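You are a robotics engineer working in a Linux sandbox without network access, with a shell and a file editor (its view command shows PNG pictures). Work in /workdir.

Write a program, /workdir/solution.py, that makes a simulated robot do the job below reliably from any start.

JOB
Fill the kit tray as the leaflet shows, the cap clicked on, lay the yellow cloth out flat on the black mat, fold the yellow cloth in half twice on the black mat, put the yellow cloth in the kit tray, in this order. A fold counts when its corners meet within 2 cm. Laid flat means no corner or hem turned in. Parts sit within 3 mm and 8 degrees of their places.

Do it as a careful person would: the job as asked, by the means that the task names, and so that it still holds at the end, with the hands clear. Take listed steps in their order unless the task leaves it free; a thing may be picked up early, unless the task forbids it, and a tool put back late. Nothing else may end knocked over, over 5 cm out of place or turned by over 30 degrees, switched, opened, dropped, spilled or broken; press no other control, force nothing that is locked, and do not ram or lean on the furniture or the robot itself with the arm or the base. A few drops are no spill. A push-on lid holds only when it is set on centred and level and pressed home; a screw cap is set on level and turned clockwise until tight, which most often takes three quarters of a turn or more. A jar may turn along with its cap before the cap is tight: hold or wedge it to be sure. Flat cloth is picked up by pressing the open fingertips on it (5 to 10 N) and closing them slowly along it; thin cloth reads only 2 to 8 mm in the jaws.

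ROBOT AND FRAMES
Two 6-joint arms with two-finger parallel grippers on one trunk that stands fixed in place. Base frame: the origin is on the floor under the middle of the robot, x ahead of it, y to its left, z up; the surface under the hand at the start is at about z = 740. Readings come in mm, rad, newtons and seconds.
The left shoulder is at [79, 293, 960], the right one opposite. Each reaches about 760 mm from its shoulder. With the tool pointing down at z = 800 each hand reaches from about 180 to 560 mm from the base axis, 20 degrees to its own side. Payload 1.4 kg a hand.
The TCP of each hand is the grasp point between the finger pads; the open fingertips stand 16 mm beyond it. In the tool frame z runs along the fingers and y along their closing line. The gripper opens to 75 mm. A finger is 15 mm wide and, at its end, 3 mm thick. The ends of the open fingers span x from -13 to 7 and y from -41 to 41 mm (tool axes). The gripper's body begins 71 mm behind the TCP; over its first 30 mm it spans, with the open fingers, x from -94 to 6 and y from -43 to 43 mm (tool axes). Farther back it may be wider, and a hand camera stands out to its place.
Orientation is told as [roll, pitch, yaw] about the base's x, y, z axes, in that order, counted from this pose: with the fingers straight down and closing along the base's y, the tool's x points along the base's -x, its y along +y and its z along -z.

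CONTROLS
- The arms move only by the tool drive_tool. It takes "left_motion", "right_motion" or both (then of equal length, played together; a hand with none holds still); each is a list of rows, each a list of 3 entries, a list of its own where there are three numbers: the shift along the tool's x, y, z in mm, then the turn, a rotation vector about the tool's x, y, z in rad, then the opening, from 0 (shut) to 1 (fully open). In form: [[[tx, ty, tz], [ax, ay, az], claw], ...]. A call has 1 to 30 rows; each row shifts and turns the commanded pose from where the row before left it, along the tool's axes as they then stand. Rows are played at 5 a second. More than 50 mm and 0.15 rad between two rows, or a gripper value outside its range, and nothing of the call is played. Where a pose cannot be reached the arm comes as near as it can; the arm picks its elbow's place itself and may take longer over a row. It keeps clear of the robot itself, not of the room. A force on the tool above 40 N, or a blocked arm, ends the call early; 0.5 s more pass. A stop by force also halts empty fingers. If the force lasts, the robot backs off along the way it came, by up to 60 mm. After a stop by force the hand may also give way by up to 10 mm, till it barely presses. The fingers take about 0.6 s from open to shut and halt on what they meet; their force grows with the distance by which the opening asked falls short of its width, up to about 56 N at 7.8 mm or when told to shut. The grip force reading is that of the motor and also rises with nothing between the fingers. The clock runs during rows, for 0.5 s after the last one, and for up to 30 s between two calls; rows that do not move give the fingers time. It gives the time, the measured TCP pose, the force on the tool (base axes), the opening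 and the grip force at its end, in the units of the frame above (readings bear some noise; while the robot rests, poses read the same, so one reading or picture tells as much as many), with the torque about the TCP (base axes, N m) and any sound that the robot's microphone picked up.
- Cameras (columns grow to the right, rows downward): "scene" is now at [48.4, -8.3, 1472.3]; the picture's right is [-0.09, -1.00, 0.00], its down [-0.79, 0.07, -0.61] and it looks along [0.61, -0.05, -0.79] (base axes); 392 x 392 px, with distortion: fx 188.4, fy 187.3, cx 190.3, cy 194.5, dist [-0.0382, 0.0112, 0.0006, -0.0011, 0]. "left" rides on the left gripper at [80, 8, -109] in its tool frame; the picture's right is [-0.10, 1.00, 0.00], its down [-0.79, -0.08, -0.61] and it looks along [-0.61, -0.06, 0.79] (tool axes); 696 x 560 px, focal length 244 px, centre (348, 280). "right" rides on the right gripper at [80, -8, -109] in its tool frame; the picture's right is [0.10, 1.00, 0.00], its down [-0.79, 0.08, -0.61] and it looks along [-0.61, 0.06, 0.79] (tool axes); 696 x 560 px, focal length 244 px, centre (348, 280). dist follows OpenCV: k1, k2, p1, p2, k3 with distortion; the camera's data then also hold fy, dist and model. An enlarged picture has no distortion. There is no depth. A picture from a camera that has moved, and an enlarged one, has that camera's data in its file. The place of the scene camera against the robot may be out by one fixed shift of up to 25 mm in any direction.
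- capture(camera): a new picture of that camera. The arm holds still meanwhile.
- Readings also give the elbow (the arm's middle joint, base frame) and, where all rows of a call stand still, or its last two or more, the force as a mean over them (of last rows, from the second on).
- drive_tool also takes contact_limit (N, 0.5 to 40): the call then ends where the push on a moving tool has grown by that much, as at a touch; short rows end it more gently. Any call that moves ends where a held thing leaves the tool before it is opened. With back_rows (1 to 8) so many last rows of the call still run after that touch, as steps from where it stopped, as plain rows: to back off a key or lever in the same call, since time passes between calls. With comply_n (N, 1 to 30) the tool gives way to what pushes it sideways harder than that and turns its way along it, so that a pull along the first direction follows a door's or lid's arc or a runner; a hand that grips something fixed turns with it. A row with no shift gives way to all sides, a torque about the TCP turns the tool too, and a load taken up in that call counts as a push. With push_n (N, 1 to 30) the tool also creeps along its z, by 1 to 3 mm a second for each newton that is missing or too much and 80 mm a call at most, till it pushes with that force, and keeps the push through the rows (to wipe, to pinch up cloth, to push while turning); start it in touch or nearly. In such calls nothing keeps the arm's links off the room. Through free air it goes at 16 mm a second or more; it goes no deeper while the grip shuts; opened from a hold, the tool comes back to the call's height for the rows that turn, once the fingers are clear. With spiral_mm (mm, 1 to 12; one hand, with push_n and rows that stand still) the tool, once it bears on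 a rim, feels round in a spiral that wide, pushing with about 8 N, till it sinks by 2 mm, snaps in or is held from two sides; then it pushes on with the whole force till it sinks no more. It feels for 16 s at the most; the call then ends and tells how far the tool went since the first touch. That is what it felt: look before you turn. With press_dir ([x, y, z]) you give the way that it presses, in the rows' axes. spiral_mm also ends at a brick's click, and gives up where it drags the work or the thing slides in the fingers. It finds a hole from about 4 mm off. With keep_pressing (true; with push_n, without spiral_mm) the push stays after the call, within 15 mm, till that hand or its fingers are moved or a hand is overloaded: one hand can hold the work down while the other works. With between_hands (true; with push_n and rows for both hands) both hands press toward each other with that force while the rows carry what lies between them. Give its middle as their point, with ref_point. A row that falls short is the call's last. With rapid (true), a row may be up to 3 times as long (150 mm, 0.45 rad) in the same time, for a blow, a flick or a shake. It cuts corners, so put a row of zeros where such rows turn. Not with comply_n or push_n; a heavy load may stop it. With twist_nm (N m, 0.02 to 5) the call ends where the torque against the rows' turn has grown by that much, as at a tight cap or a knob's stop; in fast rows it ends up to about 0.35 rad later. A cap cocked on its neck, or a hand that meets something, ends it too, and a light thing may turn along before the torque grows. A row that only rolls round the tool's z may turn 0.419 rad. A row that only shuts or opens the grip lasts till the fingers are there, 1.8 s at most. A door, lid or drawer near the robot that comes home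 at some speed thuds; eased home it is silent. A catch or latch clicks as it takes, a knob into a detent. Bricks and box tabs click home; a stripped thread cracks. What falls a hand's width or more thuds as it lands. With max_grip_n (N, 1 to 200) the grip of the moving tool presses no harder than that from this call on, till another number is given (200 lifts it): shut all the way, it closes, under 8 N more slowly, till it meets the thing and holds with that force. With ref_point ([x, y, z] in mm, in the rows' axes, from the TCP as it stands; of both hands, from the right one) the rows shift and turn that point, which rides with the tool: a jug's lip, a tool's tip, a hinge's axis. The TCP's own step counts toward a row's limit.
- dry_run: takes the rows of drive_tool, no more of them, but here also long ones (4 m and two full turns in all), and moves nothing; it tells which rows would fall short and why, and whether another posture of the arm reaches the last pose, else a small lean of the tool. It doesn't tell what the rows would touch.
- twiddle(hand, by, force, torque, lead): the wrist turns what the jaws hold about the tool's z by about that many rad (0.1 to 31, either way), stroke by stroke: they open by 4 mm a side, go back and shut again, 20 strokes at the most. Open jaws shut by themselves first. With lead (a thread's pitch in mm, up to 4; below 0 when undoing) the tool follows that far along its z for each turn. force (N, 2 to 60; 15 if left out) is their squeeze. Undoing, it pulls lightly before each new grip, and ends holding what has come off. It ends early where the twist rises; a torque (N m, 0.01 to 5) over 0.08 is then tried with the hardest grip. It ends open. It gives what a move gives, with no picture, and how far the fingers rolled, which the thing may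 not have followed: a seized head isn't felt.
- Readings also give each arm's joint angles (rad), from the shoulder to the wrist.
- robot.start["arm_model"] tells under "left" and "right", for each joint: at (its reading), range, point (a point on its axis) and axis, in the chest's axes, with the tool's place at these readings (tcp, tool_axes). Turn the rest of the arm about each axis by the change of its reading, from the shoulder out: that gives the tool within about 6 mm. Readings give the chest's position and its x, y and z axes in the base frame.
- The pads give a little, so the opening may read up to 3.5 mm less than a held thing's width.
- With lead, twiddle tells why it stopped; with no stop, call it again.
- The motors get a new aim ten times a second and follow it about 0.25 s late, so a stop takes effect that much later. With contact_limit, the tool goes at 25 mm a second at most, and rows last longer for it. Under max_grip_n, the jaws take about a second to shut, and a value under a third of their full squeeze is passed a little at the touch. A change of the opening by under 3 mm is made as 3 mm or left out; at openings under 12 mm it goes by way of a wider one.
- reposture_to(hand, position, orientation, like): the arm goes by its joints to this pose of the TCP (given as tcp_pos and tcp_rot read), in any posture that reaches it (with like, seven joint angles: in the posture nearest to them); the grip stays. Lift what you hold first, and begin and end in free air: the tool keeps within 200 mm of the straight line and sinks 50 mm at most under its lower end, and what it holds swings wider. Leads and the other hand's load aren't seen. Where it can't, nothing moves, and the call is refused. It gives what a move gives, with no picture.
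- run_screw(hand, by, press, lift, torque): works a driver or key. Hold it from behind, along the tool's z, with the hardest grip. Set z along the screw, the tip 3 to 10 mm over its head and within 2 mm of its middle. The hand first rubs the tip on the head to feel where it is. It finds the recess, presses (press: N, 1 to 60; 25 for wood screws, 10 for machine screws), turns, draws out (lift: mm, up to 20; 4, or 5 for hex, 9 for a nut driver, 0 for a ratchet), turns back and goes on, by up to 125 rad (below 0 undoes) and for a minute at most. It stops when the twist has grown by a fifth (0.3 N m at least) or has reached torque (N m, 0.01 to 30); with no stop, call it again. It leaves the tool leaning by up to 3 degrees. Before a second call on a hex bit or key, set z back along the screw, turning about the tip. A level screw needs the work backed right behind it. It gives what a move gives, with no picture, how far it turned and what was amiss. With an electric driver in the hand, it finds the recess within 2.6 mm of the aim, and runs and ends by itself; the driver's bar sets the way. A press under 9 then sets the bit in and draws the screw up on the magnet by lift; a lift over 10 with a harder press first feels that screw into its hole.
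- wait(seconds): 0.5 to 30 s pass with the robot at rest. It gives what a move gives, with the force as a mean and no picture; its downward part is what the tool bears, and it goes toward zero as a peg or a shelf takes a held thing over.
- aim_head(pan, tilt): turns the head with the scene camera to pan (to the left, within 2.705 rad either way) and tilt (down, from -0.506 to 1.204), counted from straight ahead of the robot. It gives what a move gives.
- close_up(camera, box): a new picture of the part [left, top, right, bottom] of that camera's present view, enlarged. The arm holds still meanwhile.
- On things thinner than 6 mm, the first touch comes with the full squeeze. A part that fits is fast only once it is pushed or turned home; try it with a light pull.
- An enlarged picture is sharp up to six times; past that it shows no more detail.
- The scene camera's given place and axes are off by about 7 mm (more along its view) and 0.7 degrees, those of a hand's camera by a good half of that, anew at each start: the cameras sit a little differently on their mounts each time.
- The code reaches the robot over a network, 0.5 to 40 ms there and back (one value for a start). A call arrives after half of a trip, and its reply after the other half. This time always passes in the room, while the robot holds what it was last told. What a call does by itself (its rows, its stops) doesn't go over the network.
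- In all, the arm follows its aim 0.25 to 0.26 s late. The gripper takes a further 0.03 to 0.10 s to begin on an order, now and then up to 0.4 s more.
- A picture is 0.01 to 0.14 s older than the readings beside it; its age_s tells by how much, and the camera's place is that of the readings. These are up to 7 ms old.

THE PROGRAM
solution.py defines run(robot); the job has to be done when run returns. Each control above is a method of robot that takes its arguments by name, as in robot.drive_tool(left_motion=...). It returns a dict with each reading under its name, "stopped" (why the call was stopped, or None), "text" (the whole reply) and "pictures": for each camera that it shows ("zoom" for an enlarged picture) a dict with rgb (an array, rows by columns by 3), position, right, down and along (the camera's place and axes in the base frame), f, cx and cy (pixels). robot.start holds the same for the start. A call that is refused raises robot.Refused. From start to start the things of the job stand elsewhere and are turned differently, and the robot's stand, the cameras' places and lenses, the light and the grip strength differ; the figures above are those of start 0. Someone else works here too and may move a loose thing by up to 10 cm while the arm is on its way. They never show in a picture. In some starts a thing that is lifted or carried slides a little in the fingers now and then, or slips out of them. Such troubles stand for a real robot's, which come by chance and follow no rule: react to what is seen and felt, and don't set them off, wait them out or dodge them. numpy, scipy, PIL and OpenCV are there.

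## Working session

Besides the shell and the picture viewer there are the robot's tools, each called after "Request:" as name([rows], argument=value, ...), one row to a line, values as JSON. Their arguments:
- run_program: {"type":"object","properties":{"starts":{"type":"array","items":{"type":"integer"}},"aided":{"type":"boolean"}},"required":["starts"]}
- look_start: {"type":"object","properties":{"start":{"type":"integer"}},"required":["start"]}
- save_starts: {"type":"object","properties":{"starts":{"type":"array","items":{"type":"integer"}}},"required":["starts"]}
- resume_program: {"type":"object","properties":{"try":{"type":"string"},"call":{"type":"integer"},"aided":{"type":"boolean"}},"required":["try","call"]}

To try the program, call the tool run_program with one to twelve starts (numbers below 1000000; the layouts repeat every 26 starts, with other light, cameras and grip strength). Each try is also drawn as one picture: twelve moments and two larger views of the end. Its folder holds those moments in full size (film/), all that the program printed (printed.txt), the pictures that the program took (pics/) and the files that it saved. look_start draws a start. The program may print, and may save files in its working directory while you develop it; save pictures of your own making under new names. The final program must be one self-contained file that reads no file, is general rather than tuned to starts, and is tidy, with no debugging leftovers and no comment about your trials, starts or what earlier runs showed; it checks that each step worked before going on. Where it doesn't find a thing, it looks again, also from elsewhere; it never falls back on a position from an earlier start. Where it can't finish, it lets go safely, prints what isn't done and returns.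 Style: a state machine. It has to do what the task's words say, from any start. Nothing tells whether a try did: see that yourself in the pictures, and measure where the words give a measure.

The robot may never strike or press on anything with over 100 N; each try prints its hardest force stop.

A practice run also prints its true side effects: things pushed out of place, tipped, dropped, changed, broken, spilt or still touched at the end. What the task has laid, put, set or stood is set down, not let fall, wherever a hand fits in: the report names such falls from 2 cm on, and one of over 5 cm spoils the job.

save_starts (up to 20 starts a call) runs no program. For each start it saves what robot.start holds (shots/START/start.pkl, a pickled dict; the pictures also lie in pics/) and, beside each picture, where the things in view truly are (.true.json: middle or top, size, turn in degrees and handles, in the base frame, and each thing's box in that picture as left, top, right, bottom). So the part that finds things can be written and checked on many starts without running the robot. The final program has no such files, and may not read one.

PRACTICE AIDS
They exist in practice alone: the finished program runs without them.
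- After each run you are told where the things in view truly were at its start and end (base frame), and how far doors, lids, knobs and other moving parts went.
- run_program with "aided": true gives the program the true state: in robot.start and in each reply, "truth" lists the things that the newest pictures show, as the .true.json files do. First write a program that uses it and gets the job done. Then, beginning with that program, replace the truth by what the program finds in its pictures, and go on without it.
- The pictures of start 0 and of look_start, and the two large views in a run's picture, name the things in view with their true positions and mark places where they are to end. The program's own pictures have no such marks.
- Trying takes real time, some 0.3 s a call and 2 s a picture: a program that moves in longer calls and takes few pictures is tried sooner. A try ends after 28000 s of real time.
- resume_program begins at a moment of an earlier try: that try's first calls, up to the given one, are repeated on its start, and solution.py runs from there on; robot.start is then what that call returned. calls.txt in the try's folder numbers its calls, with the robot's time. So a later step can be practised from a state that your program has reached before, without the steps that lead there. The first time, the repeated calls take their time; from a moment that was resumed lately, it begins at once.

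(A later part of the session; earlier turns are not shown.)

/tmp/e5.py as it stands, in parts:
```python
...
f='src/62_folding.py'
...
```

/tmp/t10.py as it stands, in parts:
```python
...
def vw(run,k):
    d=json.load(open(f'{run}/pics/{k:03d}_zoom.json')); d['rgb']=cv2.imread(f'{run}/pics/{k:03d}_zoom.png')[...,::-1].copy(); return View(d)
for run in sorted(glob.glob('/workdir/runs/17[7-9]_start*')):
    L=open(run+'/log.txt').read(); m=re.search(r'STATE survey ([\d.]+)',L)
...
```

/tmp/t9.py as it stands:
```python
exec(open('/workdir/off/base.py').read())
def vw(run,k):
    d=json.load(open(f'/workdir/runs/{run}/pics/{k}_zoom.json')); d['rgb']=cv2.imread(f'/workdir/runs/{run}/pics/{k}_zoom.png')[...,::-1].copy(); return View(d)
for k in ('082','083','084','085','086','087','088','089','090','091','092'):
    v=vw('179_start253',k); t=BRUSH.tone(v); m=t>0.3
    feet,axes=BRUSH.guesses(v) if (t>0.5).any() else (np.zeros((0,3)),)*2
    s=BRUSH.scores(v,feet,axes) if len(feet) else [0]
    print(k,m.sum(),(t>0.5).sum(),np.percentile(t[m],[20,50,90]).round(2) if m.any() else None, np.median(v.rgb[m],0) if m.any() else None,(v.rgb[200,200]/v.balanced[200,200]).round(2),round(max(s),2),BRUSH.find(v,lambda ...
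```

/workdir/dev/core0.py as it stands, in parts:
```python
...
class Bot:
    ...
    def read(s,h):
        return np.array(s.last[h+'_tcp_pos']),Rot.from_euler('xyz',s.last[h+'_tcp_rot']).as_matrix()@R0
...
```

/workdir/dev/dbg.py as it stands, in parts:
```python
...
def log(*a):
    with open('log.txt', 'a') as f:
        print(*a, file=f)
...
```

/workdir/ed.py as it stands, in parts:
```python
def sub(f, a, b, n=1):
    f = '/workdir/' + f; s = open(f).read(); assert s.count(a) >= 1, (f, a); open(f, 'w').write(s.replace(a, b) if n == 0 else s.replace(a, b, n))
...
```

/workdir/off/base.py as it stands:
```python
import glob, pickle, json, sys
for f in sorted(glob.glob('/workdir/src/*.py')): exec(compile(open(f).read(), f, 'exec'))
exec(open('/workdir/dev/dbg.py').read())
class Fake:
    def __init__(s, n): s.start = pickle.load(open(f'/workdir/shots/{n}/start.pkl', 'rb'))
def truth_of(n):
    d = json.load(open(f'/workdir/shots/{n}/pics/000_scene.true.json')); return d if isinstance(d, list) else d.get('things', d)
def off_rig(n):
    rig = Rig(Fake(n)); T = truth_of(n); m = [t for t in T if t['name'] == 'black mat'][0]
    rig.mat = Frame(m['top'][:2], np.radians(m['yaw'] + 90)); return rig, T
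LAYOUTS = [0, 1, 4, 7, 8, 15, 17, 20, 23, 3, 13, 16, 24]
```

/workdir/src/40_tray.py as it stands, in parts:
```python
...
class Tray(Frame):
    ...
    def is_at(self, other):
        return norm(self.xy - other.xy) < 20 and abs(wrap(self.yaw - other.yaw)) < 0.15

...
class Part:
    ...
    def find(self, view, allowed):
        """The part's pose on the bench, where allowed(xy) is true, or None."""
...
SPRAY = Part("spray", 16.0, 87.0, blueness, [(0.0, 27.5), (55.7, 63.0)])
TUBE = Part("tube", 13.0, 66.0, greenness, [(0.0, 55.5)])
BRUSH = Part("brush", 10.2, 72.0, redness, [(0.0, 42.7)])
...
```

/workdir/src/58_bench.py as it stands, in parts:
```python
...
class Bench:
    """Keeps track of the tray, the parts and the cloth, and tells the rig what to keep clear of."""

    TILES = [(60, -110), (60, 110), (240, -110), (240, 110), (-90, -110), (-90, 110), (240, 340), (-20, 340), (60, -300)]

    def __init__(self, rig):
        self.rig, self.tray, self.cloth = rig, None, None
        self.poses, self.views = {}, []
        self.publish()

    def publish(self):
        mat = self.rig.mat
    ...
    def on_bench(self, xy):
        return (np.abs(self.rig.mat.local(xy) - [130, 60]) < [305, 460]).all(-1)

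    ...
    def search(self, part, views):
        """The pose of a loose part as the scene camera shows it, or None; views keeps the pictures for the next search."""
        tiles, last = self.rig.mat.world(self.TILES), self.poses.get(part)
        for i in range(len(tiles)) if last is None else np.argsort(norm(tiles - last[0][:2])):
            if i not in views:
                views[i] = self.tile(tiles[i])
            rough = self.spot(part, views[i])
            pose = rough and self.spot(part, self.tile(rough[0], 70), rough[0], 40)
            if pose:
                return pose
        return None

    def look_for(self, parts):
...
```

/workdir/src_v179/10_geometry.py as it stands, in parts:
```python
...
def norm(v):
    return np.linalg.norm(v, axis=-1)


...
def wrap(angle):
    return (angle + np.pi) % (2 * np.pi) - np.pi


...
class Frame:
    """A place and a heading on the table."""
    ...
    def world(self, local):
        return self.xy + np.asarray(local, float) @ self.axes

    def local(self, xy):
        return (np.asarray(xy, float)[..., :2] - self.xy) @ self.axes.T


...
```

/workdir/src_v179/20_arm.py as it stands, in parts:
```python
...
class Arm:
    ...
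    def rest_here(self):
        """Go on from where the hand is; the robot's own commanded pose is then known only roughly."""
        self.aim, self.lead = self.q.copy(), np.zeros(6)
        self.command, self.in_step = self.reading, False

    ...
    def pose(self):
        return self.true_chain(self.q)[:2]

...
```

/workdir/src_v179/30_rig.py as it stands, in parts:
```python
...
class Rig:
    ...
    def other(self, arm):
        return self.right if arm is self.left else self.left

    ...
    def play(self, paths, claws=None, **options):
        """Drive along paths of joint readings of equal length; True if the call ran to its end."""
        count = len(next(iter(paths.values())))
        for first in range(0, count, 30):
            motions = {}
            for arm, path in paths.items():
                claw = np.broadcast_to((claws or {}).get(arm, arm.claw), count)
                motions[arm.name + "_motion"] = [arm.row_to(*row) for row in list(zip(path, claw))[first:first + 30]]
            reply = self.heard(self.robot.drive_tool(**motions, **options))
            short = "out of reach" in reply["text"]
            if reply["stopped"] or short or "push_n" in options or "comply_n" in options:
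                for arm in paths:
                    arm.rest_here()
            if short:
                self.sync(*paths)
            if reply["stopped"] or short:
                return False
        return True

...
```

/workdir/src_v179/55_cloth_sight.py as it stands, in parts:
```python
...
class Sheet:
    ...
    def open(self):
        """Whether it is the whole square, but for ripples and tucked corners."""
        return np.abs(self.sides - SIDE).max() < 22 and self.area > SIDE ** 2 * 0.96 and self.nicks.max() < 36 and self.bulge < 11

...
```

```bash
cd /workdir; python3 /tmp/t9.py | cut -c1-170; grep -n -m3 "STATE survey" runs/179_start253/log.txt; sed -n 74,84p runs/179_start253/calls.txt; grep -n "def scene_view" -A16 src/30_rig.py
```

```text
082 699 353 [0.4  0.5  0.64] [109.  45.  40.] [1.04 1.01 0.95] 0.68 (array([ 472.65, -222.11,  739.97]), array([0., 0., 1.]))
083 387 211 [0.41 0.51 0.64] [107.  44.  39.] [1.04 1.01 0.95] 0.67 (array([ 473.06, -222.  ,  739.98]), array([0., 0., 1.]))
084 350 171 [0.39 0.49 0.61] [108.   45.   39.5] [1.04 1.01 0.95] 0.63 (array([ 472.53, -222.61,  739.98]), array([0., 0., 1.]))
085 485 282 [0.41 0.52 0.63] [109.  45.  40.] [1.04 1.01 0.95] 0.69 (array([ 473.04, -222.14,  739.97]), array([0., 0., 1.]))
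086 1 0 [0.32 0.32 0.32] [57. 28.  0.] [1.04 1.   0.97] 0 None
087 13 3 [0.33 0.41 0.53] [24.  8.  0.] [1.04 1.01 0.95] 0.08 None
088 110 55 [0.38 0.5  0.99] [146.5  52.   45. ] [1.04 1.01 0.94] 0.23 None
089 14 0 [0.33 0.36 0.45] [25.  9.  0.] [1.04 1.01 0.94] 0 None
090 6 1 [0.33 0.35 0.45] [54.5 26.   0. ] [1.04 1.   0.96] 0.06 None
091 57 0 [0.36 0.42 0.47] [93. 41. 36.] [1.04 1.   0.96] 0 None
092 745 407 [0.42 0.51 0.65] [110.  45.  40.] [1.04 1.01 0.95] 0.76 (array([ 472.5 , -221.95,  739.96]), array([0., 0., 1.]))
2:STATE survey 90.6 6 106
15:STATE survey 218.2 11 206
29:STATE survey 361.2 19 325
74 92.5 s close_up
75 92.6 s close_up
76 92.6 s close_up
77 92.7 s close_up
78 93.0 s close_up
79 97.4 s drive_tool
80 97.5 s close_up
81 101.7 s drive_tool
82 106.5 s drive_tool
83 106.5 s close_up
84 111.4 s drive_tool
279:    def scene_view(self, points=None):
280-        """An undistorted picture of the scene camera, enlarged round these points."""
281-        whole = View(self.scene)
282-        size = np.array(whole.gray.shape[::-1])
283-        box = np.r_[0, 0, size]
284-        if points is not None:
285-            pixels = whole.project(points, shifted((whole.position, whole.axes), self.scene_error))
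286-            half = np.clip(np.ptp(pixels, axis=0).max() / 2 + 2, size.min() / 12, size.min() / 2)
287-            middle = np.clip((pixels.min(0) + pixels.max(0)) / 2, half, size - half)
288-            box = np.r_[middle - half, middle + half]
289-        view = View(self.robot.close_up(camera="scene", box=[int(round(v)) for v in box])["pictures"]["zoom"])
290-        view.position, view.axes = shifted((view.position, view.axes), self.scene_error)
291-        for arm in self.arms:
292-            for hull in arm.hulls():
293-                view.hide(hull)
294-        view.hide(self.shelf(12))
295-        return view
```

```bash
cd /workdir; cat > /tmp/t11.py <<'E'
exec(open('/tmp/t10.py').read().split('for run in')[0])
for run in sorted(glob.glob('/workdir/runs/17[8-9]_start*')):
    F=sorted(os.listdir(run+'/pics')); k0=[int(f[:3]) for f in F if f.endswith('_right.png') and f[3]=='_' and int(f[:3])<110]
    k0=[k for k in k0 if k>0][:7][-1]
    ks=[int(f[:3]) for f in F if f.endswith('zoom.png') and f[3]=='_' and k0<int(f[:3])<k0+19]
    V=[vw(run,k) for k in ks]
    out=[]
    for p in (SPRAY,BRUSH,TUBE):
        P=[r for v in V if v.f>500 and v.position[2]>1300 and (r:=p.find(v,lambda xy:np.ones(len(xy),bool)))]
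        X=np.array([r[0][:2] for r in P]).reshape(-1,2)
        out.append((len(P), sum(r[1][2]<.5 for r in P), int(np.ptp(X,axis=0).max()) if len(P) else None))
    print(run[-12:],[tuple(map(lambda v: v if v is None else int(v),o)) for o in out])
E
time python3 /tmp/t11.py
```

```text
178_start208 [(5, 0, 0), (3, 0, 0), (3, 0, 0)]
178_start212 [(2, 0, 0), (3, 0, 0), (4, 0, 0)]
178_start213 [(3, 0, 0), (2, 0, 0), (5, 0, 0)]
178_start216 [(7, 0, 0), (7, 0, 2), (6, 1, 472)]
178_start221 [(3, 0, 0), (5, 0, 1), (3, 0, 1)]
178_start224 [(4, 0, 0), (3, 0, 0), (4, 1, 302)]
178_start225 [(4, 0, 0), (3, 0, 0), (2, 0, 0)]
178_start226 [(5, 0, 0), (3, 0, 3), (5, 1, 313)]
178_start227 [(5, 0, 0), (4, 0, 0), (2, 0, 0)]
178_start228 [(3, 0, 0), (4, 0, 0), (6, 0, 2)]
178_start231 [(4, 0, 0), (5, 0, 0), (5, 2, 406)]
178_start233 [(4, 0, 0), (4, 0, 0), (3, 0, 0)]
179_start234 [(5, 0, 0), (3, 0, 0), (3, 0, 0)]
179_start237 [(5, 0, 0), (3, 0, 0), (6, 1, 243)]
179_start238 [(2, 0, 0), (3, 0, 0), (4, 1, 360)]
179_start241 [(2, 0, 0), (3, 0, 0), (4, 0, 0)]
179_start243 [(4, 0, 0), (4, 0, 0), (2, 0, 0)]
179_start247 [(2, 0, 0), (4, 0, 0), (3, 0, 0)]
179_start249 [(4, 0, 0), (5, 0, 3), (2, 0, 0)]
179_start250 [(4, 0, 0), (4, 0, 0), (6, 0, 2)]
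179_start252 [(5, 0, 0), (5, 0, 3), (5, 1, 317)]
179_start253 [(6, 0, 0), (6, 0, 0), (6, 0, 306)]
179_start256 [(5, 0, 0), (5, 0, 0), (6, 0, 0)]
179_start258 [(5, 0, 0), (6, 0, 0), (3, 0, 0)]
real	0m30.961s
user	0m28.572s
sys	0m0.570s
```

```bash
cd /workdir; cat > /tmp/t12.py <<'E'
exec(open('/tmp/t10.py').read().split('for run in')[0])
for run in ('178_start216','178_start224','178_start226','178_start231','179_start237','179_start238','179_start252','179_start253'):
    n=int(run[-3:]); run='/workdir/runs/'+run
    F=sorted(os.listdir(run+'/pics')); k0=[int(f[:3]) for f in F if f.endswith('_right.png') and f[3]=='_' and int(f[:3])<110]
    k0=[k for k in k0 if k>0][:7][-1]
    ks=[int(f[:3]) for f in F if f.endswith('zoom.png') and f[3]=='_' and k0<int(f[:3])<k0+19]
    rig,T=off_rig(n%26); mat=Frame(rig.mat.xy,wrap(rig.mat.yaw*2)/2 if abs(wrap(rig.mat.yaw*2)/2)<1 else 0)
    print(n,round(rig.mat.yaw,2),[(mat.local(r[0]).round().tolist(),int(r[1][2]>.5)) for k in ks if (v:=vw(run,k)).f>500 and v.position[2]>1300 and (r:=TUBE.find(v,lambda xy:np.ones(len(xy),bool)))])
E
python3 /tmp/t12.py
```

```text
216 0.0 [([202.0, -306.0], 0), ([129.0, 166.0], 1), ([129.0, 166.0], 1), ([129.0, 166.0], 1), ([129.0, 166.0], 1), ([129.0, 165.0], 1)]
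224 -0.79 [([301.0, -309.0], 0), ([206.0, 24.0], 1), ([207.0, 24.0], 1), ([207.0, 24.0], 1)]
226 -0.79 [([188.0, -299.0], 0), ([303.0, 30.0], 1), ([303.0, 29.0], 1), ([303.0, 30.0], 1), ([303.0, 30.0], 1)]
231 0.0 [([213.0, -275.0], 0), ([218.0, -333.0], 0), ([150.0, 74.0], 1), ([150.0, 73.0], 1), ([150.0, 74.0], 1)]
237 -0.79 [([140.0, 39.0], 1), ([140.0, 40.0], 1), ([154.0, -290.0], 0), ([140.0, 40.0], 1), ([140.0, 40.0], 1), ([139.0, 39.0], 1)]
238 0.0 [([199.0, 92.0], 1), ([199.0, 92.0], 1), ([117.0, -269.0], 0), ([199.0, 92.0], 1)]
252 -0.79 [([163.0, -293.0], 0), ([281.0, 38.0], 1), ([281.0, 38.0], 1), ([281.0, 38.0], 1), ([281.0, 38.0], 1)]
253 -0.79 [([30.0, -82.0], 1), ([30.0, -82.0], 1), ([28.0, -83.0], 1), ([29.0, -82.0], 1), ([264.0, -281.0], 1), ([30.0, -82.0], 1)]
```

```bash
cd /workdir; cat > /tmp/t13.py <<'E'
exec(open('/workdir/off/base.py').read())
R=[]
for n in range(26):
    rig,T=off_rig(n); y=wrap(rig.mat.yaw*2)/2; mat=Frame(rig.mat.xy,y if abs(y)<1 else 0)
    for t in T:
        if t['name'] in ('screen spray','spray cap','dust brush','swab tube'): R.append(mat.local(t['centre'][:2]))
    if n in (0,3,16): print([(t['name'],mat.local((t.get('centre') or t.get('top'))[:2]).round().tolist()) for t in T if (t.get('centre') or t.get('top'))])
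R=np.array(R); print(R.min(0),R.max(0), np.sort(R[:,1])[:8].round())
E
python3 /tmp/t13.py | cut -c1-900; grep -n "on_bench" src/*.py | cut -c1-170
```

```text
[('screen spray', [169.0, 27.0]), ('dust brush', [229.0, 115.0]), ('swab tube', [-7.0, 45.0]), ('spray cap', [168.0, -50.0]), ('yellow cloth', [-71.0, 285.0]), ('black mat', [0.0, 0.0]), ('kit tray', [123.0, 289.0]), ('kit tray', [123.0, 320.0]), ('thumb nut', [133.0, -220.0]), ('thumb nut', [185.0, -220.0])]
[('screen spray', [70.0, -46.0]), ('dust brush', [213.0, -125.0]), ('swab tube', [163.0, 47.0]), ('spray cap', [188.0, 151.0]), ('yellow cloth', [-103.0, 260.0]), ('black mat', [0.0, 0.0]), ('kit tray', [123.0, 290.0]), ('thumb nut', [133.0, -219.0]), ('thumb nut', [185.0, -219.0]), ('thumb nut', [237.0, -220.0]), ('thumb nut', [289.0, -220.0]), ('face plate', [213.0, -334.0]), ('panel rest', [213.0, -334.0]), ('kit tray', [124.0, 320.0])]
[('screen spray', [217.0, 117.0]), ('dust brush', [172.0, -111.0]), ('swab tube', [200.0, 46.0]), ('spray cap', [127.0, 11.0]), ('yellow cloth', [-49.0, 299.0]), ('black mat', [0.0, 0.0]), ('kit tray', [123.0, 288.0]), ('thumb nut', [133.0, -221.0]), ('thumb nut', [185.0, -221.0]), ('thumb nut', [238.0, -221.0]), ('thumb nut', [289.0, -220.0]), ('face plate', [214.0, -335.0]), ('panel rest', [214.0, -335.0]), ('kit tray', [123.0, 320.0]), ('encoder knob', [348.0, -305.0]), ('care kit leaflet', [441.0, 189.0])]
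[ -29. -222.] [308. 226.] [-222. -218. -209. -170. -155. -136. -134. -133.]
src/58_bench.py:30:    def on_bench(self, xy):
src/58_bench.py:93:            return self.on_bench(xy) & outside & (near is None or norm(xy - near[:2]) < within)
```

```bash
cd /workdir; python3 - <<'E'
from ed import *
sub('src/58_bench.py','(-20, 340), (60, -300)]','(-20, 340), (150, -170)]')
sub('src/58_bench.py','[130, 60]) < [305, 460])','[130, 132]) < [305, 387])')
sub('src/58_bench.py','''        tiles, last = self.rig.mat.world(self.TILES), self.poses.get(part)
''','''        tiles, last, lying = self.rig.mat.world(self.TILES), self.poses.get(part), None
''')
sub('src/58_bench.py','''            if pose:
                return pose
        return None
''','''            if pose and pose[1][2] > 0.5:
                return pose
            lying = lying or pose
        return lying
''')
sub('src/30_rig.py','''                for arm in paths:
                    arm.rest_here()
''','''                for arm in self.arms if "passed its limit" in reply["text"] else paths:
                    arm.rest_here()
''')
sub('src/40_tray.py','norm(self.xy - other.xy) < 20 and abs(wrap(self.yaw - other.yaw)) < 0.15','norm(self.xy - other.xy) < 28 and abs(wrap(self.yaw - other.yaw)) < 0.2')
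E
grep -h -o "stopped in row [0-9]* ([a-z ]*): [^|]*" runs/1[67]*/spy.txt | sed 's/row [0-9]*/row N/; s/[0-9]\+ N/X N/g; s/stops so far.*//; s/(\(left\|right\) hand)//' | cut -c1-220 | sort | uniq -c | sort -rn | head -8
for s in 241 237; do echo == $s; awk '/STATE halve/{f=1} f' runs/179_start$s/log.txt | grep -v -E "stands|unmoved" | cut -c1-170 | head -44; done
```

```text
     24 stopped in row N : the force on the tool changed by as much as was asked; the commanded pose now lies on the row's line, as far along as the tool got 
      4 stopped in row N : the force on the tool changed by as much as was asked (forearm on the robot's body); the commanded pose now lies on the row's line, as far along as the tool got the left forearm leant on something, up 
      2 stopped in row N : the held thing left the tool; the commanded pose is now the measured one 
      2 stopped in row N : the force on the tool passed its limit at X N (the readings are from after the stop); the commanded pose is now the measured one 
      1 stopped in row N : the held thing left the tool; the commanded pose is now the measured one stopped in row 7 (right hand): the held thing left the tool; the commanded pose is now the measured one [[515.9, -53.7, 765.6], 
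      1 stopped in row N : the held thing left the tool; the commanded pose is now the measured one stopped in row 7 (right hand): the held thing left the tool; the commanded pose is now the measured one [[505.3, -157.9, 773.8],
      1 stopped in row N : the held thing left the tool; the commanded pose is now the measured one stopped in row 7 (right hand): the held thing left the tool; the commanded pose is now the measured one [[493.9, -170.7, 770.4],
      1 stopped in row N : the held thing left the tool; the commanded pose is now the measured one stopped in row 7 (right hand): the held thing left the tool; the commanded pose is now the measured one [[470.7, -141.6, 769.9],
== 241
STATE halve 779.0 58 1134
   halve [ 109. -122.] [1.   0.05] right turn 0.0
   flaps left 117.5 117.0 gap 2.2
      true flaps [[-21.0, 109.0], [-13.0, -109.0]]
   flaps right 112.0 112.5 gap 2.2
      true flaps [[-25.0, 110.0], [-20.0, -107.0]]
    hang [[[-22, 11, -113], [-14, 12, -111]], [[9, -9, -101], [19, 40, -97]]] tip z 132
   lean [('left', np.float64(0.64), np.float64(-0.25)), ('right', np.float64(0.46), np.float64(0.05))]
    laid near [-5, -3, 4] [-10, -3, 2] far [-5, 5, 1] [-2, 8, 6] tip [19, -109, 18] max 258
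    swivel near [-5, -5, 3] [-11, -6, 1] far [-5, 5, 1] [-2, 8, 6] tip [37, -104, 6] max 259
STATE quarter 832.8 71 1235
   pin [73. 39.] [0.1 1. ] 46.0
    pinned near [-5, -4, 3] [-10, -4, 1] far [-5, 7, 1] [-2, 10, 6] tip [37, -104, 6] max 258
MARK pinned call + 585
   slip gap 2.4 right cost 0.19 [0.7 1.1] [0.8 0.9] floor -1.0
    slip near [1, 1, 17] [-5, 4, 12] far [-5, 7, 1] [-2, 10, 6] tip [23, -27, 6] max 253
   far [-4.5  7.8]
MARK slip call + 597
    down near [-5, 0, 11] [-3, 11, 18] far [-6, 7, 1] [-2, 8, 8] tip [-31, -26, 12] max 18
    out near [-1, 3, 8] [-5, 14, 5] far [-6, 7, 1] [-2, 8, 7] tip [-5, -33, 55] max 12
    pat near [-1, 3, 3] [-5, 15, 3] far [-6, 7, 1] [-1, 8, 2] tip [-19, -2, 5] max 12
    patted near [-4, -3, 7] [-7, 7, 5] far [-9, 1, 1] [-4, 2, 6] tip [-24, -14, 34] max 11
STATE pack 881.9 72 1337
  truth [[104, 121, 5], [98, 119, 1], [99, 124, 6], [94, 124, 7]] top 22.0 open 0.27 pairs [5, 6, 7, 7, 9, 11]
#10 call 615 area 17373 sides [134. 124. 133. 126.] diag [182. 184.] nicks [4.3 0.1 2.8 2. ] bulge 1.5
   shove None (np.float64(0.63), array([20., 63.]), -0.5, ['right'])
STATE pack 911.4 81 1389
  truth [[105, 91, 4], [98, 100, 1], [100, 103, 7], [98, 103, 8]] top 17.0 open 0.28 pairs [2, 7, 8, 12, 13, 14]
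#11 call 630 area 17259 sides [135. 123. 129. 128.] diag [184. 181.] nicks [2.8 0.2 0.5 1.2] bulge 2.3
MARK pad call + 630
   pin [70. 39.] [-0.  1.] 46.0
   slip gap 4.1 right cost 0.44 [0.5 1.1] [0.6 0.9] floor 0.8
    slip near [17, 1, 1] [17, 7, 6] far [-99, -7, 27] [-74, 12, 32] tip [32, -29, 9] max 54
   over [[151, 356, 172], [124, 287, 164], [133, 288, 168], [127, 313, 187]] top 209.0 open 0.11 pairs [10, 32, 35, 51, 70, 75]
    down near [-146, 141, 6] [-158, 159, 28] far [-153, 171, 29] [-169, 192, 8] tip [-130, 162, 15] max 57
    out near [-135, 132, 5] [-166, 145, 13] far [-159, 140, 12] [-163, 140, 11] tip [-97, 128, 77] max 34
    pat near [-135, 134, 5] [-169, 148, 5] far [-159, 142, 6] [-165, 141, 6] tip [-158, 152, 11] max 36
    patted near [-116, 115, 5] [-151, 123, 5] far [-139, 118, 6] [-144, 117, 6] tip [-137, 127, 14] max 35
STATE survey 985.9 82 1553
STATE inspect 993.3 83 1562
  truth [[156, 196, 8], [129, 204, 5], [164, 202, 9], [153, 200, 8]] top 35.0 open 0.24 pairs [5, 10, 11, 25, 28, 35]
#12 call 686 area 15028 sides [130. 131. 113. 104.] diag [168. 168.] nicks [4.4 2.6 0.7 0.5] bulge 13.2
   bed [[79.0, 29.0], [-42.0, 78.0], [-70.0, -50.0], [42.0, -68.0]] [76. 73.]
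== 237
STATE halve 556.5 35 761
   halve [133. 107.] [0.79 0.61] right turn 0.0
   flaps left 112.5 113.5 gap 2.3
      true flaps [[-20.0, 110.0], [-13.0, -107.0]]
   flaps right 109.0 112.5 gap 2.3
      true flaps [[-21.0, 107.0], [-23.0, -106.0]]
    hang [[[-13, -15, -113], [-20, 4, -107]], [[13, -4, -108], [7, -4, -113]]] tip z 135
   lean [('left', np.float64(0.23), np.float64(-0.25)), ('right', np.float64(0.46), np.float64(0.05))]
    laid near [1, 0, 1] [-6, -4, 1] far [-1, 6, 1] [2, -7, 1] tip [17, -109, 18] max 258
    swivel near [3, 0, 1] [-4, -4, 1] far [-1, 6, 1] [2, -7, 1] tip [37, -107, 5] max 256
STATE quarter 607.5 47 845
   pin [67. 39.] [-0.1  1. ] 46.0
    pinned near [4, 4, 1] [-3, 1, 1] far [-1, 6, 1] [2, -7, 1] tip [36, -107, 5] max 256
MARK pinned call + 458
   slip gap 2.3 right cost 0.24 [0.7 1.1] [0.8 0.9] floor -0.5
    slip near [5, 6, 5] [-2, 3, 9] far [-1, 6, 1] [2, -7, 1] tip [24, -25, 7] max 254
   far [-1.  -1.2]
MARK slip call + 470
    down near [-9, 1, 10] [-6, -2, 12] far [3, 5, 3] [4, -7, 1] tip [-26, -31, 12] max 18
    out near [-10, 1, 21] [4, -10, 16] far [3, 6, 3] [4, -6, 1] tip [1, -39, 54] max 25
    pat near [-9, 5, 7] [7, -11, 3] far [1, 7, 3] [3, -4, 1] tip [-15, -8, 5] max 23
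    patted near [-8, -3, 13] [8, -19, 9] far [3, 0, 2] [4, -12, 1] tip [-16, -20, 37] max 23
STATE pack 652.7 48 947
  truth [[-125, 127, 9], [-107, 139, 13], [-120, 133, 1], [-117, 144, 2]] top 29.0 open 0.27 pairs [11, 12, 16, 19, 21, 23]
#5 call 488 area 16259 sides [121. 125. 126. 127.] diag [178. 175.] nicks [1.3 0.4 0.2 0.5] bulge 1.4
   shove None (np.float64(0.9), array([-40.,  63.]), -1.0, ['right'])
STATE pack 685.8 60 999
  truth [[-23, 142, 16], [-5, 132, 16], [-25, 143, 1], [-15, 146, 2]] top 18.0 open 0.27 pairs [11, 15, 17, 21, 22, 28]
#6 call 503 area 16358 sides [125. 126. 123. 125.] diag [178. 174.] nicks [2.  0.2 0.5 1.2] bulge 4.4
MARK pad call + 503
   pin [67. 39.] [-0.1  1. ] 46.0
   slip gap 4.3 right cost 0.3 [0.6 1.1] [0.8 0.9] floor -0.3
    slip near [6, -5, 14] [15, -1, 4] far [-108, -5, 23] [-120, -23, 27] tip [31, -27, 9] max 33
   over [[130, 301, 186], [116, 290, 198], [129, 297, 170], [128, 291, 184]] top 219.0 open 0.14 pairs [11, 15, 17, 18, 22, 32]
    down near [-346, -13, 26] [-353, -4, 12] far [-354, -3, 28] [-336, -7, 39] tip [-334, 18, 16] max 32
    out near [-341, -23, 9] [-353, -9, 12] far [-348, -16, 21] [-331, -18, 20] tip [-288, -2, 77] max 25
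    pat near [-346, -19, 5] [-360, -5, 5] far [-353, -13, 7] [-337, -16, 8] tip [-352, -5, 6] max 25
    patted near [-324, -31, 6] [-338, -18, 7] far [-331, -26, 15] [-314, -25, 15] tip [-328, -20, 20] max 26
STATE survey 760.8 61 1189
STATE inspect 768.1 62 1198
  truth [[181, 222, 15], [165, 215, 15], [184, 232, 7], [177, 214, 6]] top 21.0 open 0.27 pairs [13, 13, 15, 17, 20, 26]
#7 call 557 area 15949 sides [125. 128. 125. 120.] diag [162. 189.] nicks [1.9 6.5 0.3 3.8] bulge 3.3
   bed [[50.0, 46.0], [-74.0, 60.0], [-65.0, -68.0], [59.0, -74.0]] [73. 75.]
```

```bash
cd /workdir; python3 - <<'E'
from ed import *
sub('src/30_rig.py','"passed its limit" in reply["text"]','"is now the measured one" in reply["text"]')
E
for d in runs/17[5-9]_start*; do awk -v d=${d#runs/} '/^STATE/{st=$2} st=="inspect" && /truth/{t=$0; sub(/.*top /,"top ",t)} st=="inspect" && /^#/{s=$0; sub(/.*area/,"area",s); print d, t, s}' $d/log.txt; done | sed 's/open 0.[0-9]* //; s/pairs \[.*, \([0-9]*\)\] area/max \1 area/' | sort -k5 -n | cut -c1-150
```

```text
179_start252 top 27.0 max 6 area 15436 sides [124. 119. 122. 122.] diag [168. 176.] nicks [0.2 0.7 1.4 0.1] bulge 13.3
175_start171 top 28.0 max 7 area 15553 sides [126. 120. 118. 125.] diag [171. 175.] nicks [0.7 0.9 1.6 0.5] bulge 4.1
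179_start249 top 22.0 max 7 area 15889 sides [124. 122. 123. 123.] diag [176. 172.] nicks [3.1 0.6 0.7 0.6] bulge 2.0
179_start258 top 21.0 max 8 area 16321 sides [124. 130. 122. 123.] diag [170. 183.] nicks [2.4 4.2 0.3 0.2] bulge 3.0
178_start225 top 28.0 max 9 area 15096 sides [102. 118. 124. 125.] diag [164. 167.] nicks [0.9 1.5 1.5 3.6] bulge 27.5
179_start234 top 22.0 max 9 area 16586 sides [124. 125. 123. 131.] diag [177. 179.] nicks [0.6 1.2 1.2 0.3] bulge 2.6
179_start238 top 34.0 max 9 area 15213 sides [127. 118. 118. 128.] diag [158. 187.] nicks [0.3 5.9 5.4 8.3] bulge 6.0
178_start221 top 27.0 max 10 area 15287 sides [131. 130. 118. 110.] diag [155. 188.] nicks [0.6 9.  3.3 0.5] bulge 8.2
175_start160 top 41.0 max 11 area 14199 sides [120. 107. 130.  92.] diag [161. 158.] nicks [0.6 1.4 6.8 3.1] bulge 28.0
175_start158 top 27.0 max 13 area 15050 sides [112. 120. 116. 126.] diag [169. 167.] nicks [0.7 4.3 8.  2.9] bulge 23.4
177_start178 top 20.0 max 13 area 15872 sides [127. 124. 120. 122.] diag [169. 180.] nicks [0.2 1.6 0.1 0.2] bulge 1.6
177_start182 top 23.0 max 13 area 15900 sides [127. 119. 126. 122.] diag [169. 181.] nicks [0.5 1.  1.  0.6] bulge 8.3
178_start213 top 22.0 max 14 area 16106 sides [121. 120. 125. 129.] diag [175. 174.] nicks [0.  0.2 0.8 0.9] bulge 4.3
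179_start247 top 31.0 max 14 area 15909 sides [114. 135. 123. 121.] diag [168. 181.] nicks [1.1 9.  0.8 0.7] bulge 10.3
179_start250 top 19.0 max 14 area 16784 sides [125. 124. 133. 127.] diag [175. 184.] nicks [1.3 0.6 4.4 7.5] bulge 1.4
178_start228 top 32.0 max 15 area 15335 sides [130. 113. 113. 125.] diag [160. 179.] nicks [0.5 6.3 0.7 1.2] bulge 7.8
178_start231 top 35.0 max 17 area 16109 sides [125. 125. 122. 129.] diag [180. 174.] nicks [14.3  0.8  0.5  2. ] bulge 6.7
177_start199 top 29.0 max 19 area 15581 sides [133. 123. 115. 116.] diag [166. 178.] nicks [0.7 4.7 1.7 1.4] bulge 5.7
177_start175 top 38.0 max 20 area 13573 sides [100. 116. 134. 108.] diag [166. 157.] nicks [ 0.8  0.4 14.8  1.3] bulge 8.8
177_start189 top 28.0 max 23 area 15261 sides [126. 112. 120. 126.] diag [158. 183.] nicks [0.1 1.  0.3 1.8] bulge 16.3
178_start216 top 34.0 max 23 area 15156 sides [118. 129. 121. 117.] diag [166. 176.] nicks [0.7 6.6 1.7 0.4] bulge 20.1
175_start172 top 27.0 max 26 area 16099 sides [133. 127. 131. 116.] diag [164. 192.] nicks [0.2 8.1 1.1 3.9] bulge 5.6
175_start179 top 25.0 max 26 area 16249 sides [129. 127. 121. 123.] diag [176. 177.] nicks [1.3 1.3 1.6 0.2] bulge 6.2
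178_start226 top 33.0 max 26 area 14107 sides [148. 180. 109.  73.] diag [138. 203.] nicks [ 0.7 52.2  1.5  0.5] bulge 24.0
178_start227 top 34.0 max 26 area 14312 sides [104. 115. 136. 120.] diag [183. 150.] nicks [ 0.8  5.8 12.3  0.5] bulge 9.6
179_start237 top 21.0 max 26 area 15949 sides [125. 128. 125. 120.] diag [162. 189.] nicks [1.9 6.5 0.3 3.8] bulge 3.3
175_start178 top 32.0 max 28 area 15046 sides [115. 125. 117. 127.] diag [167. 175.] nicks [13.5  0.3  0.6  3.7] bulge 8.0
177_start172 top 32.0 max 28 area 14567 sides [153. 157. 115.  76.] diag [145. 198.] nicks [ 0.4 32.1  1.7  0.6] bulge 8.4
178_start233 top 27.0 max 32 area 16172 sides [120. 125. 132. 123.] diag [183. 171.] nicks [ 0.7  0.7 11.9  0.5] bulge 2.3
178_start208 top 34.0 max 34 area 14242 sides [128. 132. 114. 104.] diag [150. 185.] nicks [ 7.5 15.2  1.4  1.4] bulge 5.7
179_start241 top 35.0 max 35 area 15028 sides [130. 131. 113. 104.] diag [168. 168.] nicks [4.4 2.6 0.7 0.5] bulge 13.2
177_start169 top 44.0 max 48 area 16088 sides [120. 121. 136. 121.] diag [173. 178.] nicks [0.9 0.2 4.6 3.9] bulge 17.8
```

```bash
cd /workdir; cat > /tmp/t14.py <<'E'
import glob,re,numpy as np
for d in sorted(glob.glob('/workdir/runs/17[7-9]_start*')):
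    L=open(d+'/log.txt').read().replace('np.float64','').split('\n'); 
    for i,l in enumerate(L):
        if l.startswith('   halve'): folder=re.search(r'(left|right)',l).group(1)
        if l.startswith('   lean'):
            le={k:(a,b) for k,a,b in eval(l[8:])}; other='left' if folder=='right' else 'right'
            fl=[x for x in L[i-7:i] if 'true flaps' in x]; fl=[np.array(eval(x.split('flaps')[1])) for x in fl]
            fl=dict(zip(('left','right'),[f[0,1]+f[1,1] for f in fl]))
            out=[]
            for key in ('laid','pinned',' slip near',' out near','patted'):
                x=next((y for y in L[i:i+16] if key in y and 'near' in y),None)
                if x is None: continue
                P=np.array([eval(m) for m in re.findall(r'\[[^\]]*\]',x)[:4]])
                out.append(f"{key.split()[0]} n{(P[1]-P[0])[:2].tolist()} f{(P[3]-P[2])[:2].tolist()}" + (f" nf{((P[0]+P[1]-P[2]-P[3])/2)[:2].round().astype(int).tolist()}" if key in(' out near','patted') else ''))
            print(d[-12:].replace('_start',' '),folder[0],le[folder],le[other],'|',' '.join([out[1]]+out[3:4]) if len(out)>1 else out)
E
python3 /tmp/t14.py; grep -n "def carry_cost" -B32 -A32 src/60_cloth_moves.py
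```

```text
177 169 r (0.82, -0.05) (0.45, -0.25) | pinned n[-8, -3] f[5, -9] out n[17, -13] f[2, -7] nf[-4, 4]
177 172 r (0.61, 0.39) (0.0, -0.1) | pinned n[8, 4] f[9, -8] out n[-17, 22] f[7, -9] nf[-5, 2]
177 175 r (0.82, -0.1) (0.44, -0.3) | pinned n[-3, -1] f[5, -7] out n[6, -7] f[2, -9] nf[-8, 12]
177 178 r (0.66, 0.1) (0.65, -0.15) | pinned n[2, -8] f[0, 0] out n[-12, 10] f[0, 0] nf[-6, -3]
177 181 r (0.82, -0.05) (0.23, -0.25) | pinned n[-5, -2] f[6, -3] out n[9, -8] f[5, -2] nf[-4, 4]
177 182 r (0.65, 0.15) (0.82, -0.1) | pinned n[2, 4] f[4, 3] out n[5, -11] f[4, 3] nf[-12, 6]
177 186 l (0.65, 0.15) (0.66, -0.1) | pinned n[15, -12] f[12, -14] out n[-22, 5] f[11, -15] nf[-6, 5]
177 189 r (0.66, 0.05) (0.64, -0.25) | pinned n[2, -3] f[1, -4] out n[-8, 9] f[0, -2] nf[-13, -2]
177 199 l (0.46, 0.05) (0.77, -0.34) | pinned n[-2, 2] f[4, 0] out n[9, -9] f[3, 0] nf[-4, -2]
178 208 r (0.46, 0.1) (0.81, -0.15) | pinned n[-5, -6] f[6, -2] out n[-5, 10] f[6, -3] nf[-6, 2]
178 213 r (0.46, 0.0) (0.23, -0.3) | pinned n[14, -7] f[1, 7] out n[3, -10] f[2, 6] nf[-4, 3]
178 216 r (0.46, 0.05) (0.79, -0.25) | pinned n[-6, -8] f[3, 4] out n[-4, 11] f[3, 3] nf[-6, 1]
178 221 r (0.46, 0.05) (0.45, -0.25) | pinned n[-4, 0] f[4, -5] out n[10, -7] f[-1, -2] nf[-2, 8]
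178 225 l (0.46, 0.05) (0.64, -0.25) | pinned n[-5, 5] f[2, -2] out n[11, -8] f[2, -3] nf[0, 2]
178 226 r (0.46, 0.0) (0.44, -0.3) | pinned n[2, -6] f[5, -7] out n[-9, -2] f[1, -3] nf[-8, 10]
178 227 r (0.46, 0.0) (0.43, -0.34) | pinned n[3, 1] f[2, -6] out n[-12, 5] f[2, -6] nf[0, 4]
178 228 r (0.46, 0.05) (0.78, -0.3) | pinned n[1, -7] f[3, -4] out n[-10, 6] f[1, -4] nf[-4, -1]
178 231 r (0.46, 0.05) (0.78, -0.3) | pinned n[1, 2] f[11, 0] out n[6, -3] f[5, 3] nf[-4, 8]
178 233 r (0.45, 0.2) (0.45, -0.2) | pinned n[-2, -6] f[0, -4] out n[21, 0] f[0, -4] nf[-28, 6]
179 234 r (0.46, 0.15) (0.82, -0.1) | pinned n[-4, -5] f[3, 2] out n[-2, 7] f[5, 1] nf[-2, -3]
179 237 r (0.46, 0.05) (0.23, -0.25) | pinned n[-7, -3] f[3, -13] out n[14, -11] f[1, -12] nf[-6, -4]
179 238 l (0.45, 0.2) (0.82, -0.05) | pinned n[-2, 6] f[5, -1] out n[13, -9] f[5, -2] nf[-3, -4]
179 241 r (0.46, 0.05) (0.64, -0.25) | pinned n[-5, 0] f[3, 3] out n[-4, 11] f[4, 1] nf[1, 1]
179 243 r (0.46, 0.1) (0.82, -0.05) | pinned n[-3, -6] f[2, -1] out n[-4, 7] f[1, -2] nf[-4, 4]
179 247 r (0.46, 0.0) (0.43, -0.34) | pinned n[-6, -3] f[4, -5] out n[14, -13] f[1, -3] nf[2, 4]
179 249 r (0.46, 0.15) (0.65, -0.15) | pinned n[0, 10] f[-1, -1] out n[9, -4] f[-1, -1] nf[-2, 2]
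179 250 r (0.43, 0.39) (0.24, 0.0) | pinned n[2, -7] f[1, -11] out n[-8, -2] f[0, -10] nf[1, -3]
179 252 r (0.46, 0.05) (0.45, -0.25) | pinned n[-4, -1] f[2, 3] out n[-4, 7] f[3, 3] nf[-4, 1]
179 258 r (0.46, 0.05) (0.64, -0.25) | pinned n[9, 2] f[8, 3] out n[0, -7] f[9, 2] nf[-4, -2]
208-
209-    def spread(self, outward, opening=PINCH_GAP):
210-        """Let go by undoing the pinch: press on the cloth and draw the outer fingers along {arm: outward}."""
211-        self.axes = {arm: arm.goal[1] for arm in outward}
212-        spots = {arm: self.tip(arm)[:2] for arm in outward}
213-        ends = {}
214-        for arm, axes in self.axes.items():
215-            ends[arm] = spots[arm] + axes[:2, 1] * np.sign(axes[:2, 1] @ outward[arm]) * (opening / 2 + 5)
216-        self.hover(spots, 2, step=6)
217-        self.slide({arm: (xy, xy) for arm, xy in spots.items()}, 4, rows=2)
218-        self.slide({arm: (spots[arm], ends[arm]) for arm in spots}, 4, (0, opening + 8))
219-        self.holding -= set(spots)
220-        self.rise(ends)
221-
222-    def holds(self, *arms):
223-        return all(0.5 < arm.gap < 25 for arm in arms)
224-
225-    def carry_axes(self, arm, tip, turn, last, level=False, trail=None):
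226-        """The hand's possible axes with its fingertips at tip, what they cost in twist of the cloth, and the arm's balls."""
227-        axes = rot_z(self.yaw[arm] + turn) @ self.SWIVELS @ rot_z(-self.yaw[arm]) @ self.axes[arm]
228-        cost = self.TURN ** 2 + 0.5 * self.TILT ** 2 + 0.5 * self.ROLL ** 2
229-        if level and last:
230-            cost = np.where(self.ROLL == 0, cost + 8 * self.TURN ** 2, np.inf)
231-        if trail is not None:
232-            lean = self.ROLL * (left_of(towards(self.yaw[arm] + turn)) @ unit(trail[arm]))
233-            cost = cost + 30 * (self.TURN ** 2 + self.TILT ** 2) + (np.abs(norm(trail[arm]) - lean) - 0.1) * (0.5 + 4 * last)
234-        good = cost < np.inf
235-        good[good] = self.rig.allows(arm, tcp_for(tip, axes[good]), axes[good], 0.16, 13)
236-        for side, height in itertools.product((-28, 28), (2, 50)) if level and last else ():
237-            good[good] = self.rig.allows(arm, tcp_for(at(tip[:2] + axes[good, :2, 1] * side, height), axes[good]), axes[good], 0.05, 8)
238-        return axes[good], cost[good], arm.balls(tcp_for(tip, axes[good]), axes[good])
239-
240:    def carry_cost(self, paths, turns, **ending):
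241-        """What it costs to take the hands, turned by turns, along {arm: points}; inf if they cannot go there."""
242-        stations, total = list(zip(*paths.values())), 0.0
243-        for i, turn in reversed(list(enumerate(np.broadcast_to(turns, len(stations))))):
244-            best = cheapest_pair([self.carry_axes(arm, tip, turn, i == len(stations) - 1, **ending)[1:]
245-                                  for arm, tip in zip(paths, stations[i])])
246-            if best is None:
247-                return np.inf
248-            total += best[0] / len(stations)
249-        return total
250-
251-    def carry(self, paths, turn=0.0, step=20.0, **ending):
252-        """Take the fingertips along {arm: points} while the hands turn.
253-
254-        Level ends with both fingertips equally high; with trail, the fingers lean by {arm: vector} to lay the ridge over."""
255-        points = np.array([[self.tip(arm)] + list(path) for arm, path in paths.items()])
256-        way = np.r_[0, np.cumsum(norm(np.diff(points, axis=1)).max(0) + 1e-6)]
257-        marks = np.concatenate([np.linspace(a, b, int((b - a) / 50) + 2)[1:] for a, b in zip(way, way[1:])])
258-        tips = np.array([[np.interp(marks, way, values) for values in path.T] for path in points]).transpose(2, 0, 1)
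259-        options, choices = [], []
260-        for mark, station in zip(marks, tips):
261-            options.append([self.carry_axes(arm, tip, turn * mark / way[-1], mark == marks[-1], **ending) for arm, tip in zip(paths, station)])
262-            best = cheapest_pair([option[1:] for option in options[-1]])
263-            if best is None:
264-                raise Trouble(f"the cloth cannot be carried to {np.round(station.mean(0))}")
265-            choices.append(best[1])
266-        goals = {}
267-        for k, arm in enumerate(paths):
268-            before, total, backs = arm.goal[1][None], np.zeros(1), []
269-            for option, choice in zip(options, choices):
270-                axes, cost, balls = option[k]
271-                if len(paths) == 2:
272-                    centres, radii = option[1 - k][2]
```

```bash
cd /workdir; grep -n "^def REL" -A12 dev/dbg.py; cat > /tmp/t15.py <<'E'
import glob,re,numpy as np
rows=[]
for d in sorted(glob.glob('/workdir/runs/17[7-9]_start*')):
    L=open(d+'/log.txt').read().replace('np.float64','').split('\n'); 
    for i,l in enumerate(L):
        if l.startswith('   lean'):
            D={}
            for key in ('laid','pinned','slip','down','out','pat'):
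                x=next((y for y in L[i:i+16] if y.strip().startswith(key+' near')),None)
                if x: D[key]=np.array([eval(m) for m in re.findall(r'\[[^\]]*\]',x)[:5]])
            if 'out' not in D: continue
            print(d[-12:].replace('_start',' '),' '.join(f"{k[:3]} {P[0].tolist()}{P[1].tolist()}".replace(', ',',') for k,P in D.items() if k in('pinned','down','out')), 'far',str(D['out'][2:4,:2].tolist()).replace(', ',','))
E
python3 /tmp/t15.py
```

```text
177 169 pin [3,3,1][-5,0,1] dow [-7,8,13][-2,4,15] out [-7,10,5][10,-3,8] far [[5,3],[7,-4]]
177 172 pin [-3,-2,1][5,2,1] dow [3,-6,14][-8,3,20] out [14,-18,11][-3,4,7] far [[7,-4],[14,-13]]
177 175 pin [0,3,1][-3,2,3] dow [-5,8,16][-3,4,16] out [-3,8,19][3,1,12] far [[7,-3],[9,-12]]
177 178 pin [-7,1,3][-5,-7,1] dow [-12,3,15][-12,3,17] out [1,-6,4][-11,4,4] far [[1,2],[1,2]]
177 181 pin [0,-1,1][-5,-3,2] dow [-6,5,18][1,-2,20] out [-1,6,7][8,-2,5] far [[5,-1],[10,-3]]
177 182 pin [0,2,1][2,6,1] dow [-9,16,11][-11,6,9] out [-8,19,6][-3,8,5] far [[4,6],[8,9]]
177 186 pin [-4,3,16][11,-9,13] dow [10,-23,7][-3,-5,3] out [16,-1,1][-6,4,3] far [[6,4],[17,-11]]
177 189 pin [-3,-2,2][-1,-5,1] dow [-12,-2,15][-13,5,14] out [-7,0,4][-15,9,8] far [[2,8],[2,6]]
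177 199 pin [-6,-2,1][-8,0,3] dow [-11,11,12][-8,4,17] out [-8,9,8][1,0,9] far [[-1,7],[2,7]]
178 208 pin [-1,4,1][-6,-2,1] dow [-5,7,9][-2,14,15] out [0,8,4][-5,18,6] far [[0,12],[6,9]]
178 213 pin [-4,1,1][10,-6,2] dow [0,6,18][-4,0,14] out [0,7,12][3,-3,10] far [[4,-4],[6,2]]
178 216 pin [-12,10,2][-18,2,1] dow [-24,3,15][-17,6,19] out [-12,4,6][-16,15,4] far [[-9,7],[-6,10]]
178 221 pin [-1,3,1][-5,3,3] dow [-8,13,18][-4,10,18] out [-5,13,10][5,6,6] far [[3,3],[2,1]]
178 225 pin [-5,1,1][-10,6,2] dow [-10,9,14][-7,2,18] out [-5,7,7][6,-1,8] far [[0,3],[2,0]]
178 226 pin [-7,1,3][-5,-5,1] dow [-5,9,5][-16,8,20] out [-1,10,4][-10,8,17] far [[2,1],[3,-2]]
178 227 pin [-2,3,6][1,4,1] dow [11,0,4][-4,11,18] out [12,4,2][0,9,14] far [[5,6],[7,0]]
178 228 pin [-4,3,3][-3,-4,1] dow [-1,0,12][-5,5,13] out [4,3,7][-6,9,13] far [[2,9],[3,5]]
178 231 pin [0,1,10][1,3,11] dow [-4,7,7][-3,5,7] out [-3,9,7][3,6,7] far [[2,-2],[7,1]]
178 233 pin [-3,-4,2][-5,-10,1] dow [-49,6,18][-13,5,19] out [-37,10,9][-16,10,4] far [[1,6],[1,2]]
179 234 pin [-4,-6,3][-8,-11,2] dow [-4,-8,9][-2,2,16] out [0,-1,4][-2,6,7] far [[-2,5],[3,6]]
179 237 pin [4,4,1][-3,1,1] dow [-9,1,10][-6,-2,12] out [-10,1,21][4,-10,16] far [[3,6],[4,-6]]
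179 238 pin [-4,-4,7][-6,2,10] dow [-2,3,9][0,-2,13] out [-5,8,4][8,-1,9] far [[2,9],[7,7]]
179 241 pin [-5,-4,3][-10,-4,1] dow [-5,0,11][-3,11,18] out [-1,3,8][-5,14,5] far [[-6,7],[-2,8]]
179 243 pin [-3,5,2][-6,-1,1] dow [-12,9,15][-5,10,18] out [6,4,6][2,11,13] far [[7,4],[8,2]]
179 247 pin [2,1,1][-4,-2,1] dow [-4,7,14][-1,2,16] out [-5,9,5][9,-4,8] far [[0,0],[1,-3]]
179 249 pin [-2,-2,1][-2,8,1] dow [-2,4,17][-4,-3,15] out [-4,8,5][5,4,4] far [[3,4],[2,3]]
179 250 pin [-4,0,2][-2,-7,1] dow [-3,-7,10][-7,-15,23] out [7,-11,10][-1,-13,12] far [[2,-4],[2,-14]]
179 252 pin [0,4,5][-4,3,3] dow [-5,2,9][-3,8,16] out [1,2,5][-3,9,5] far [[1,3],[4,6]]
179 258 pin [-2,0,2][7,2,3] dow [2,7,11][-2,-1,9] out [8,4,5][8,-3,4] far [[8,2],[17,4]]
```

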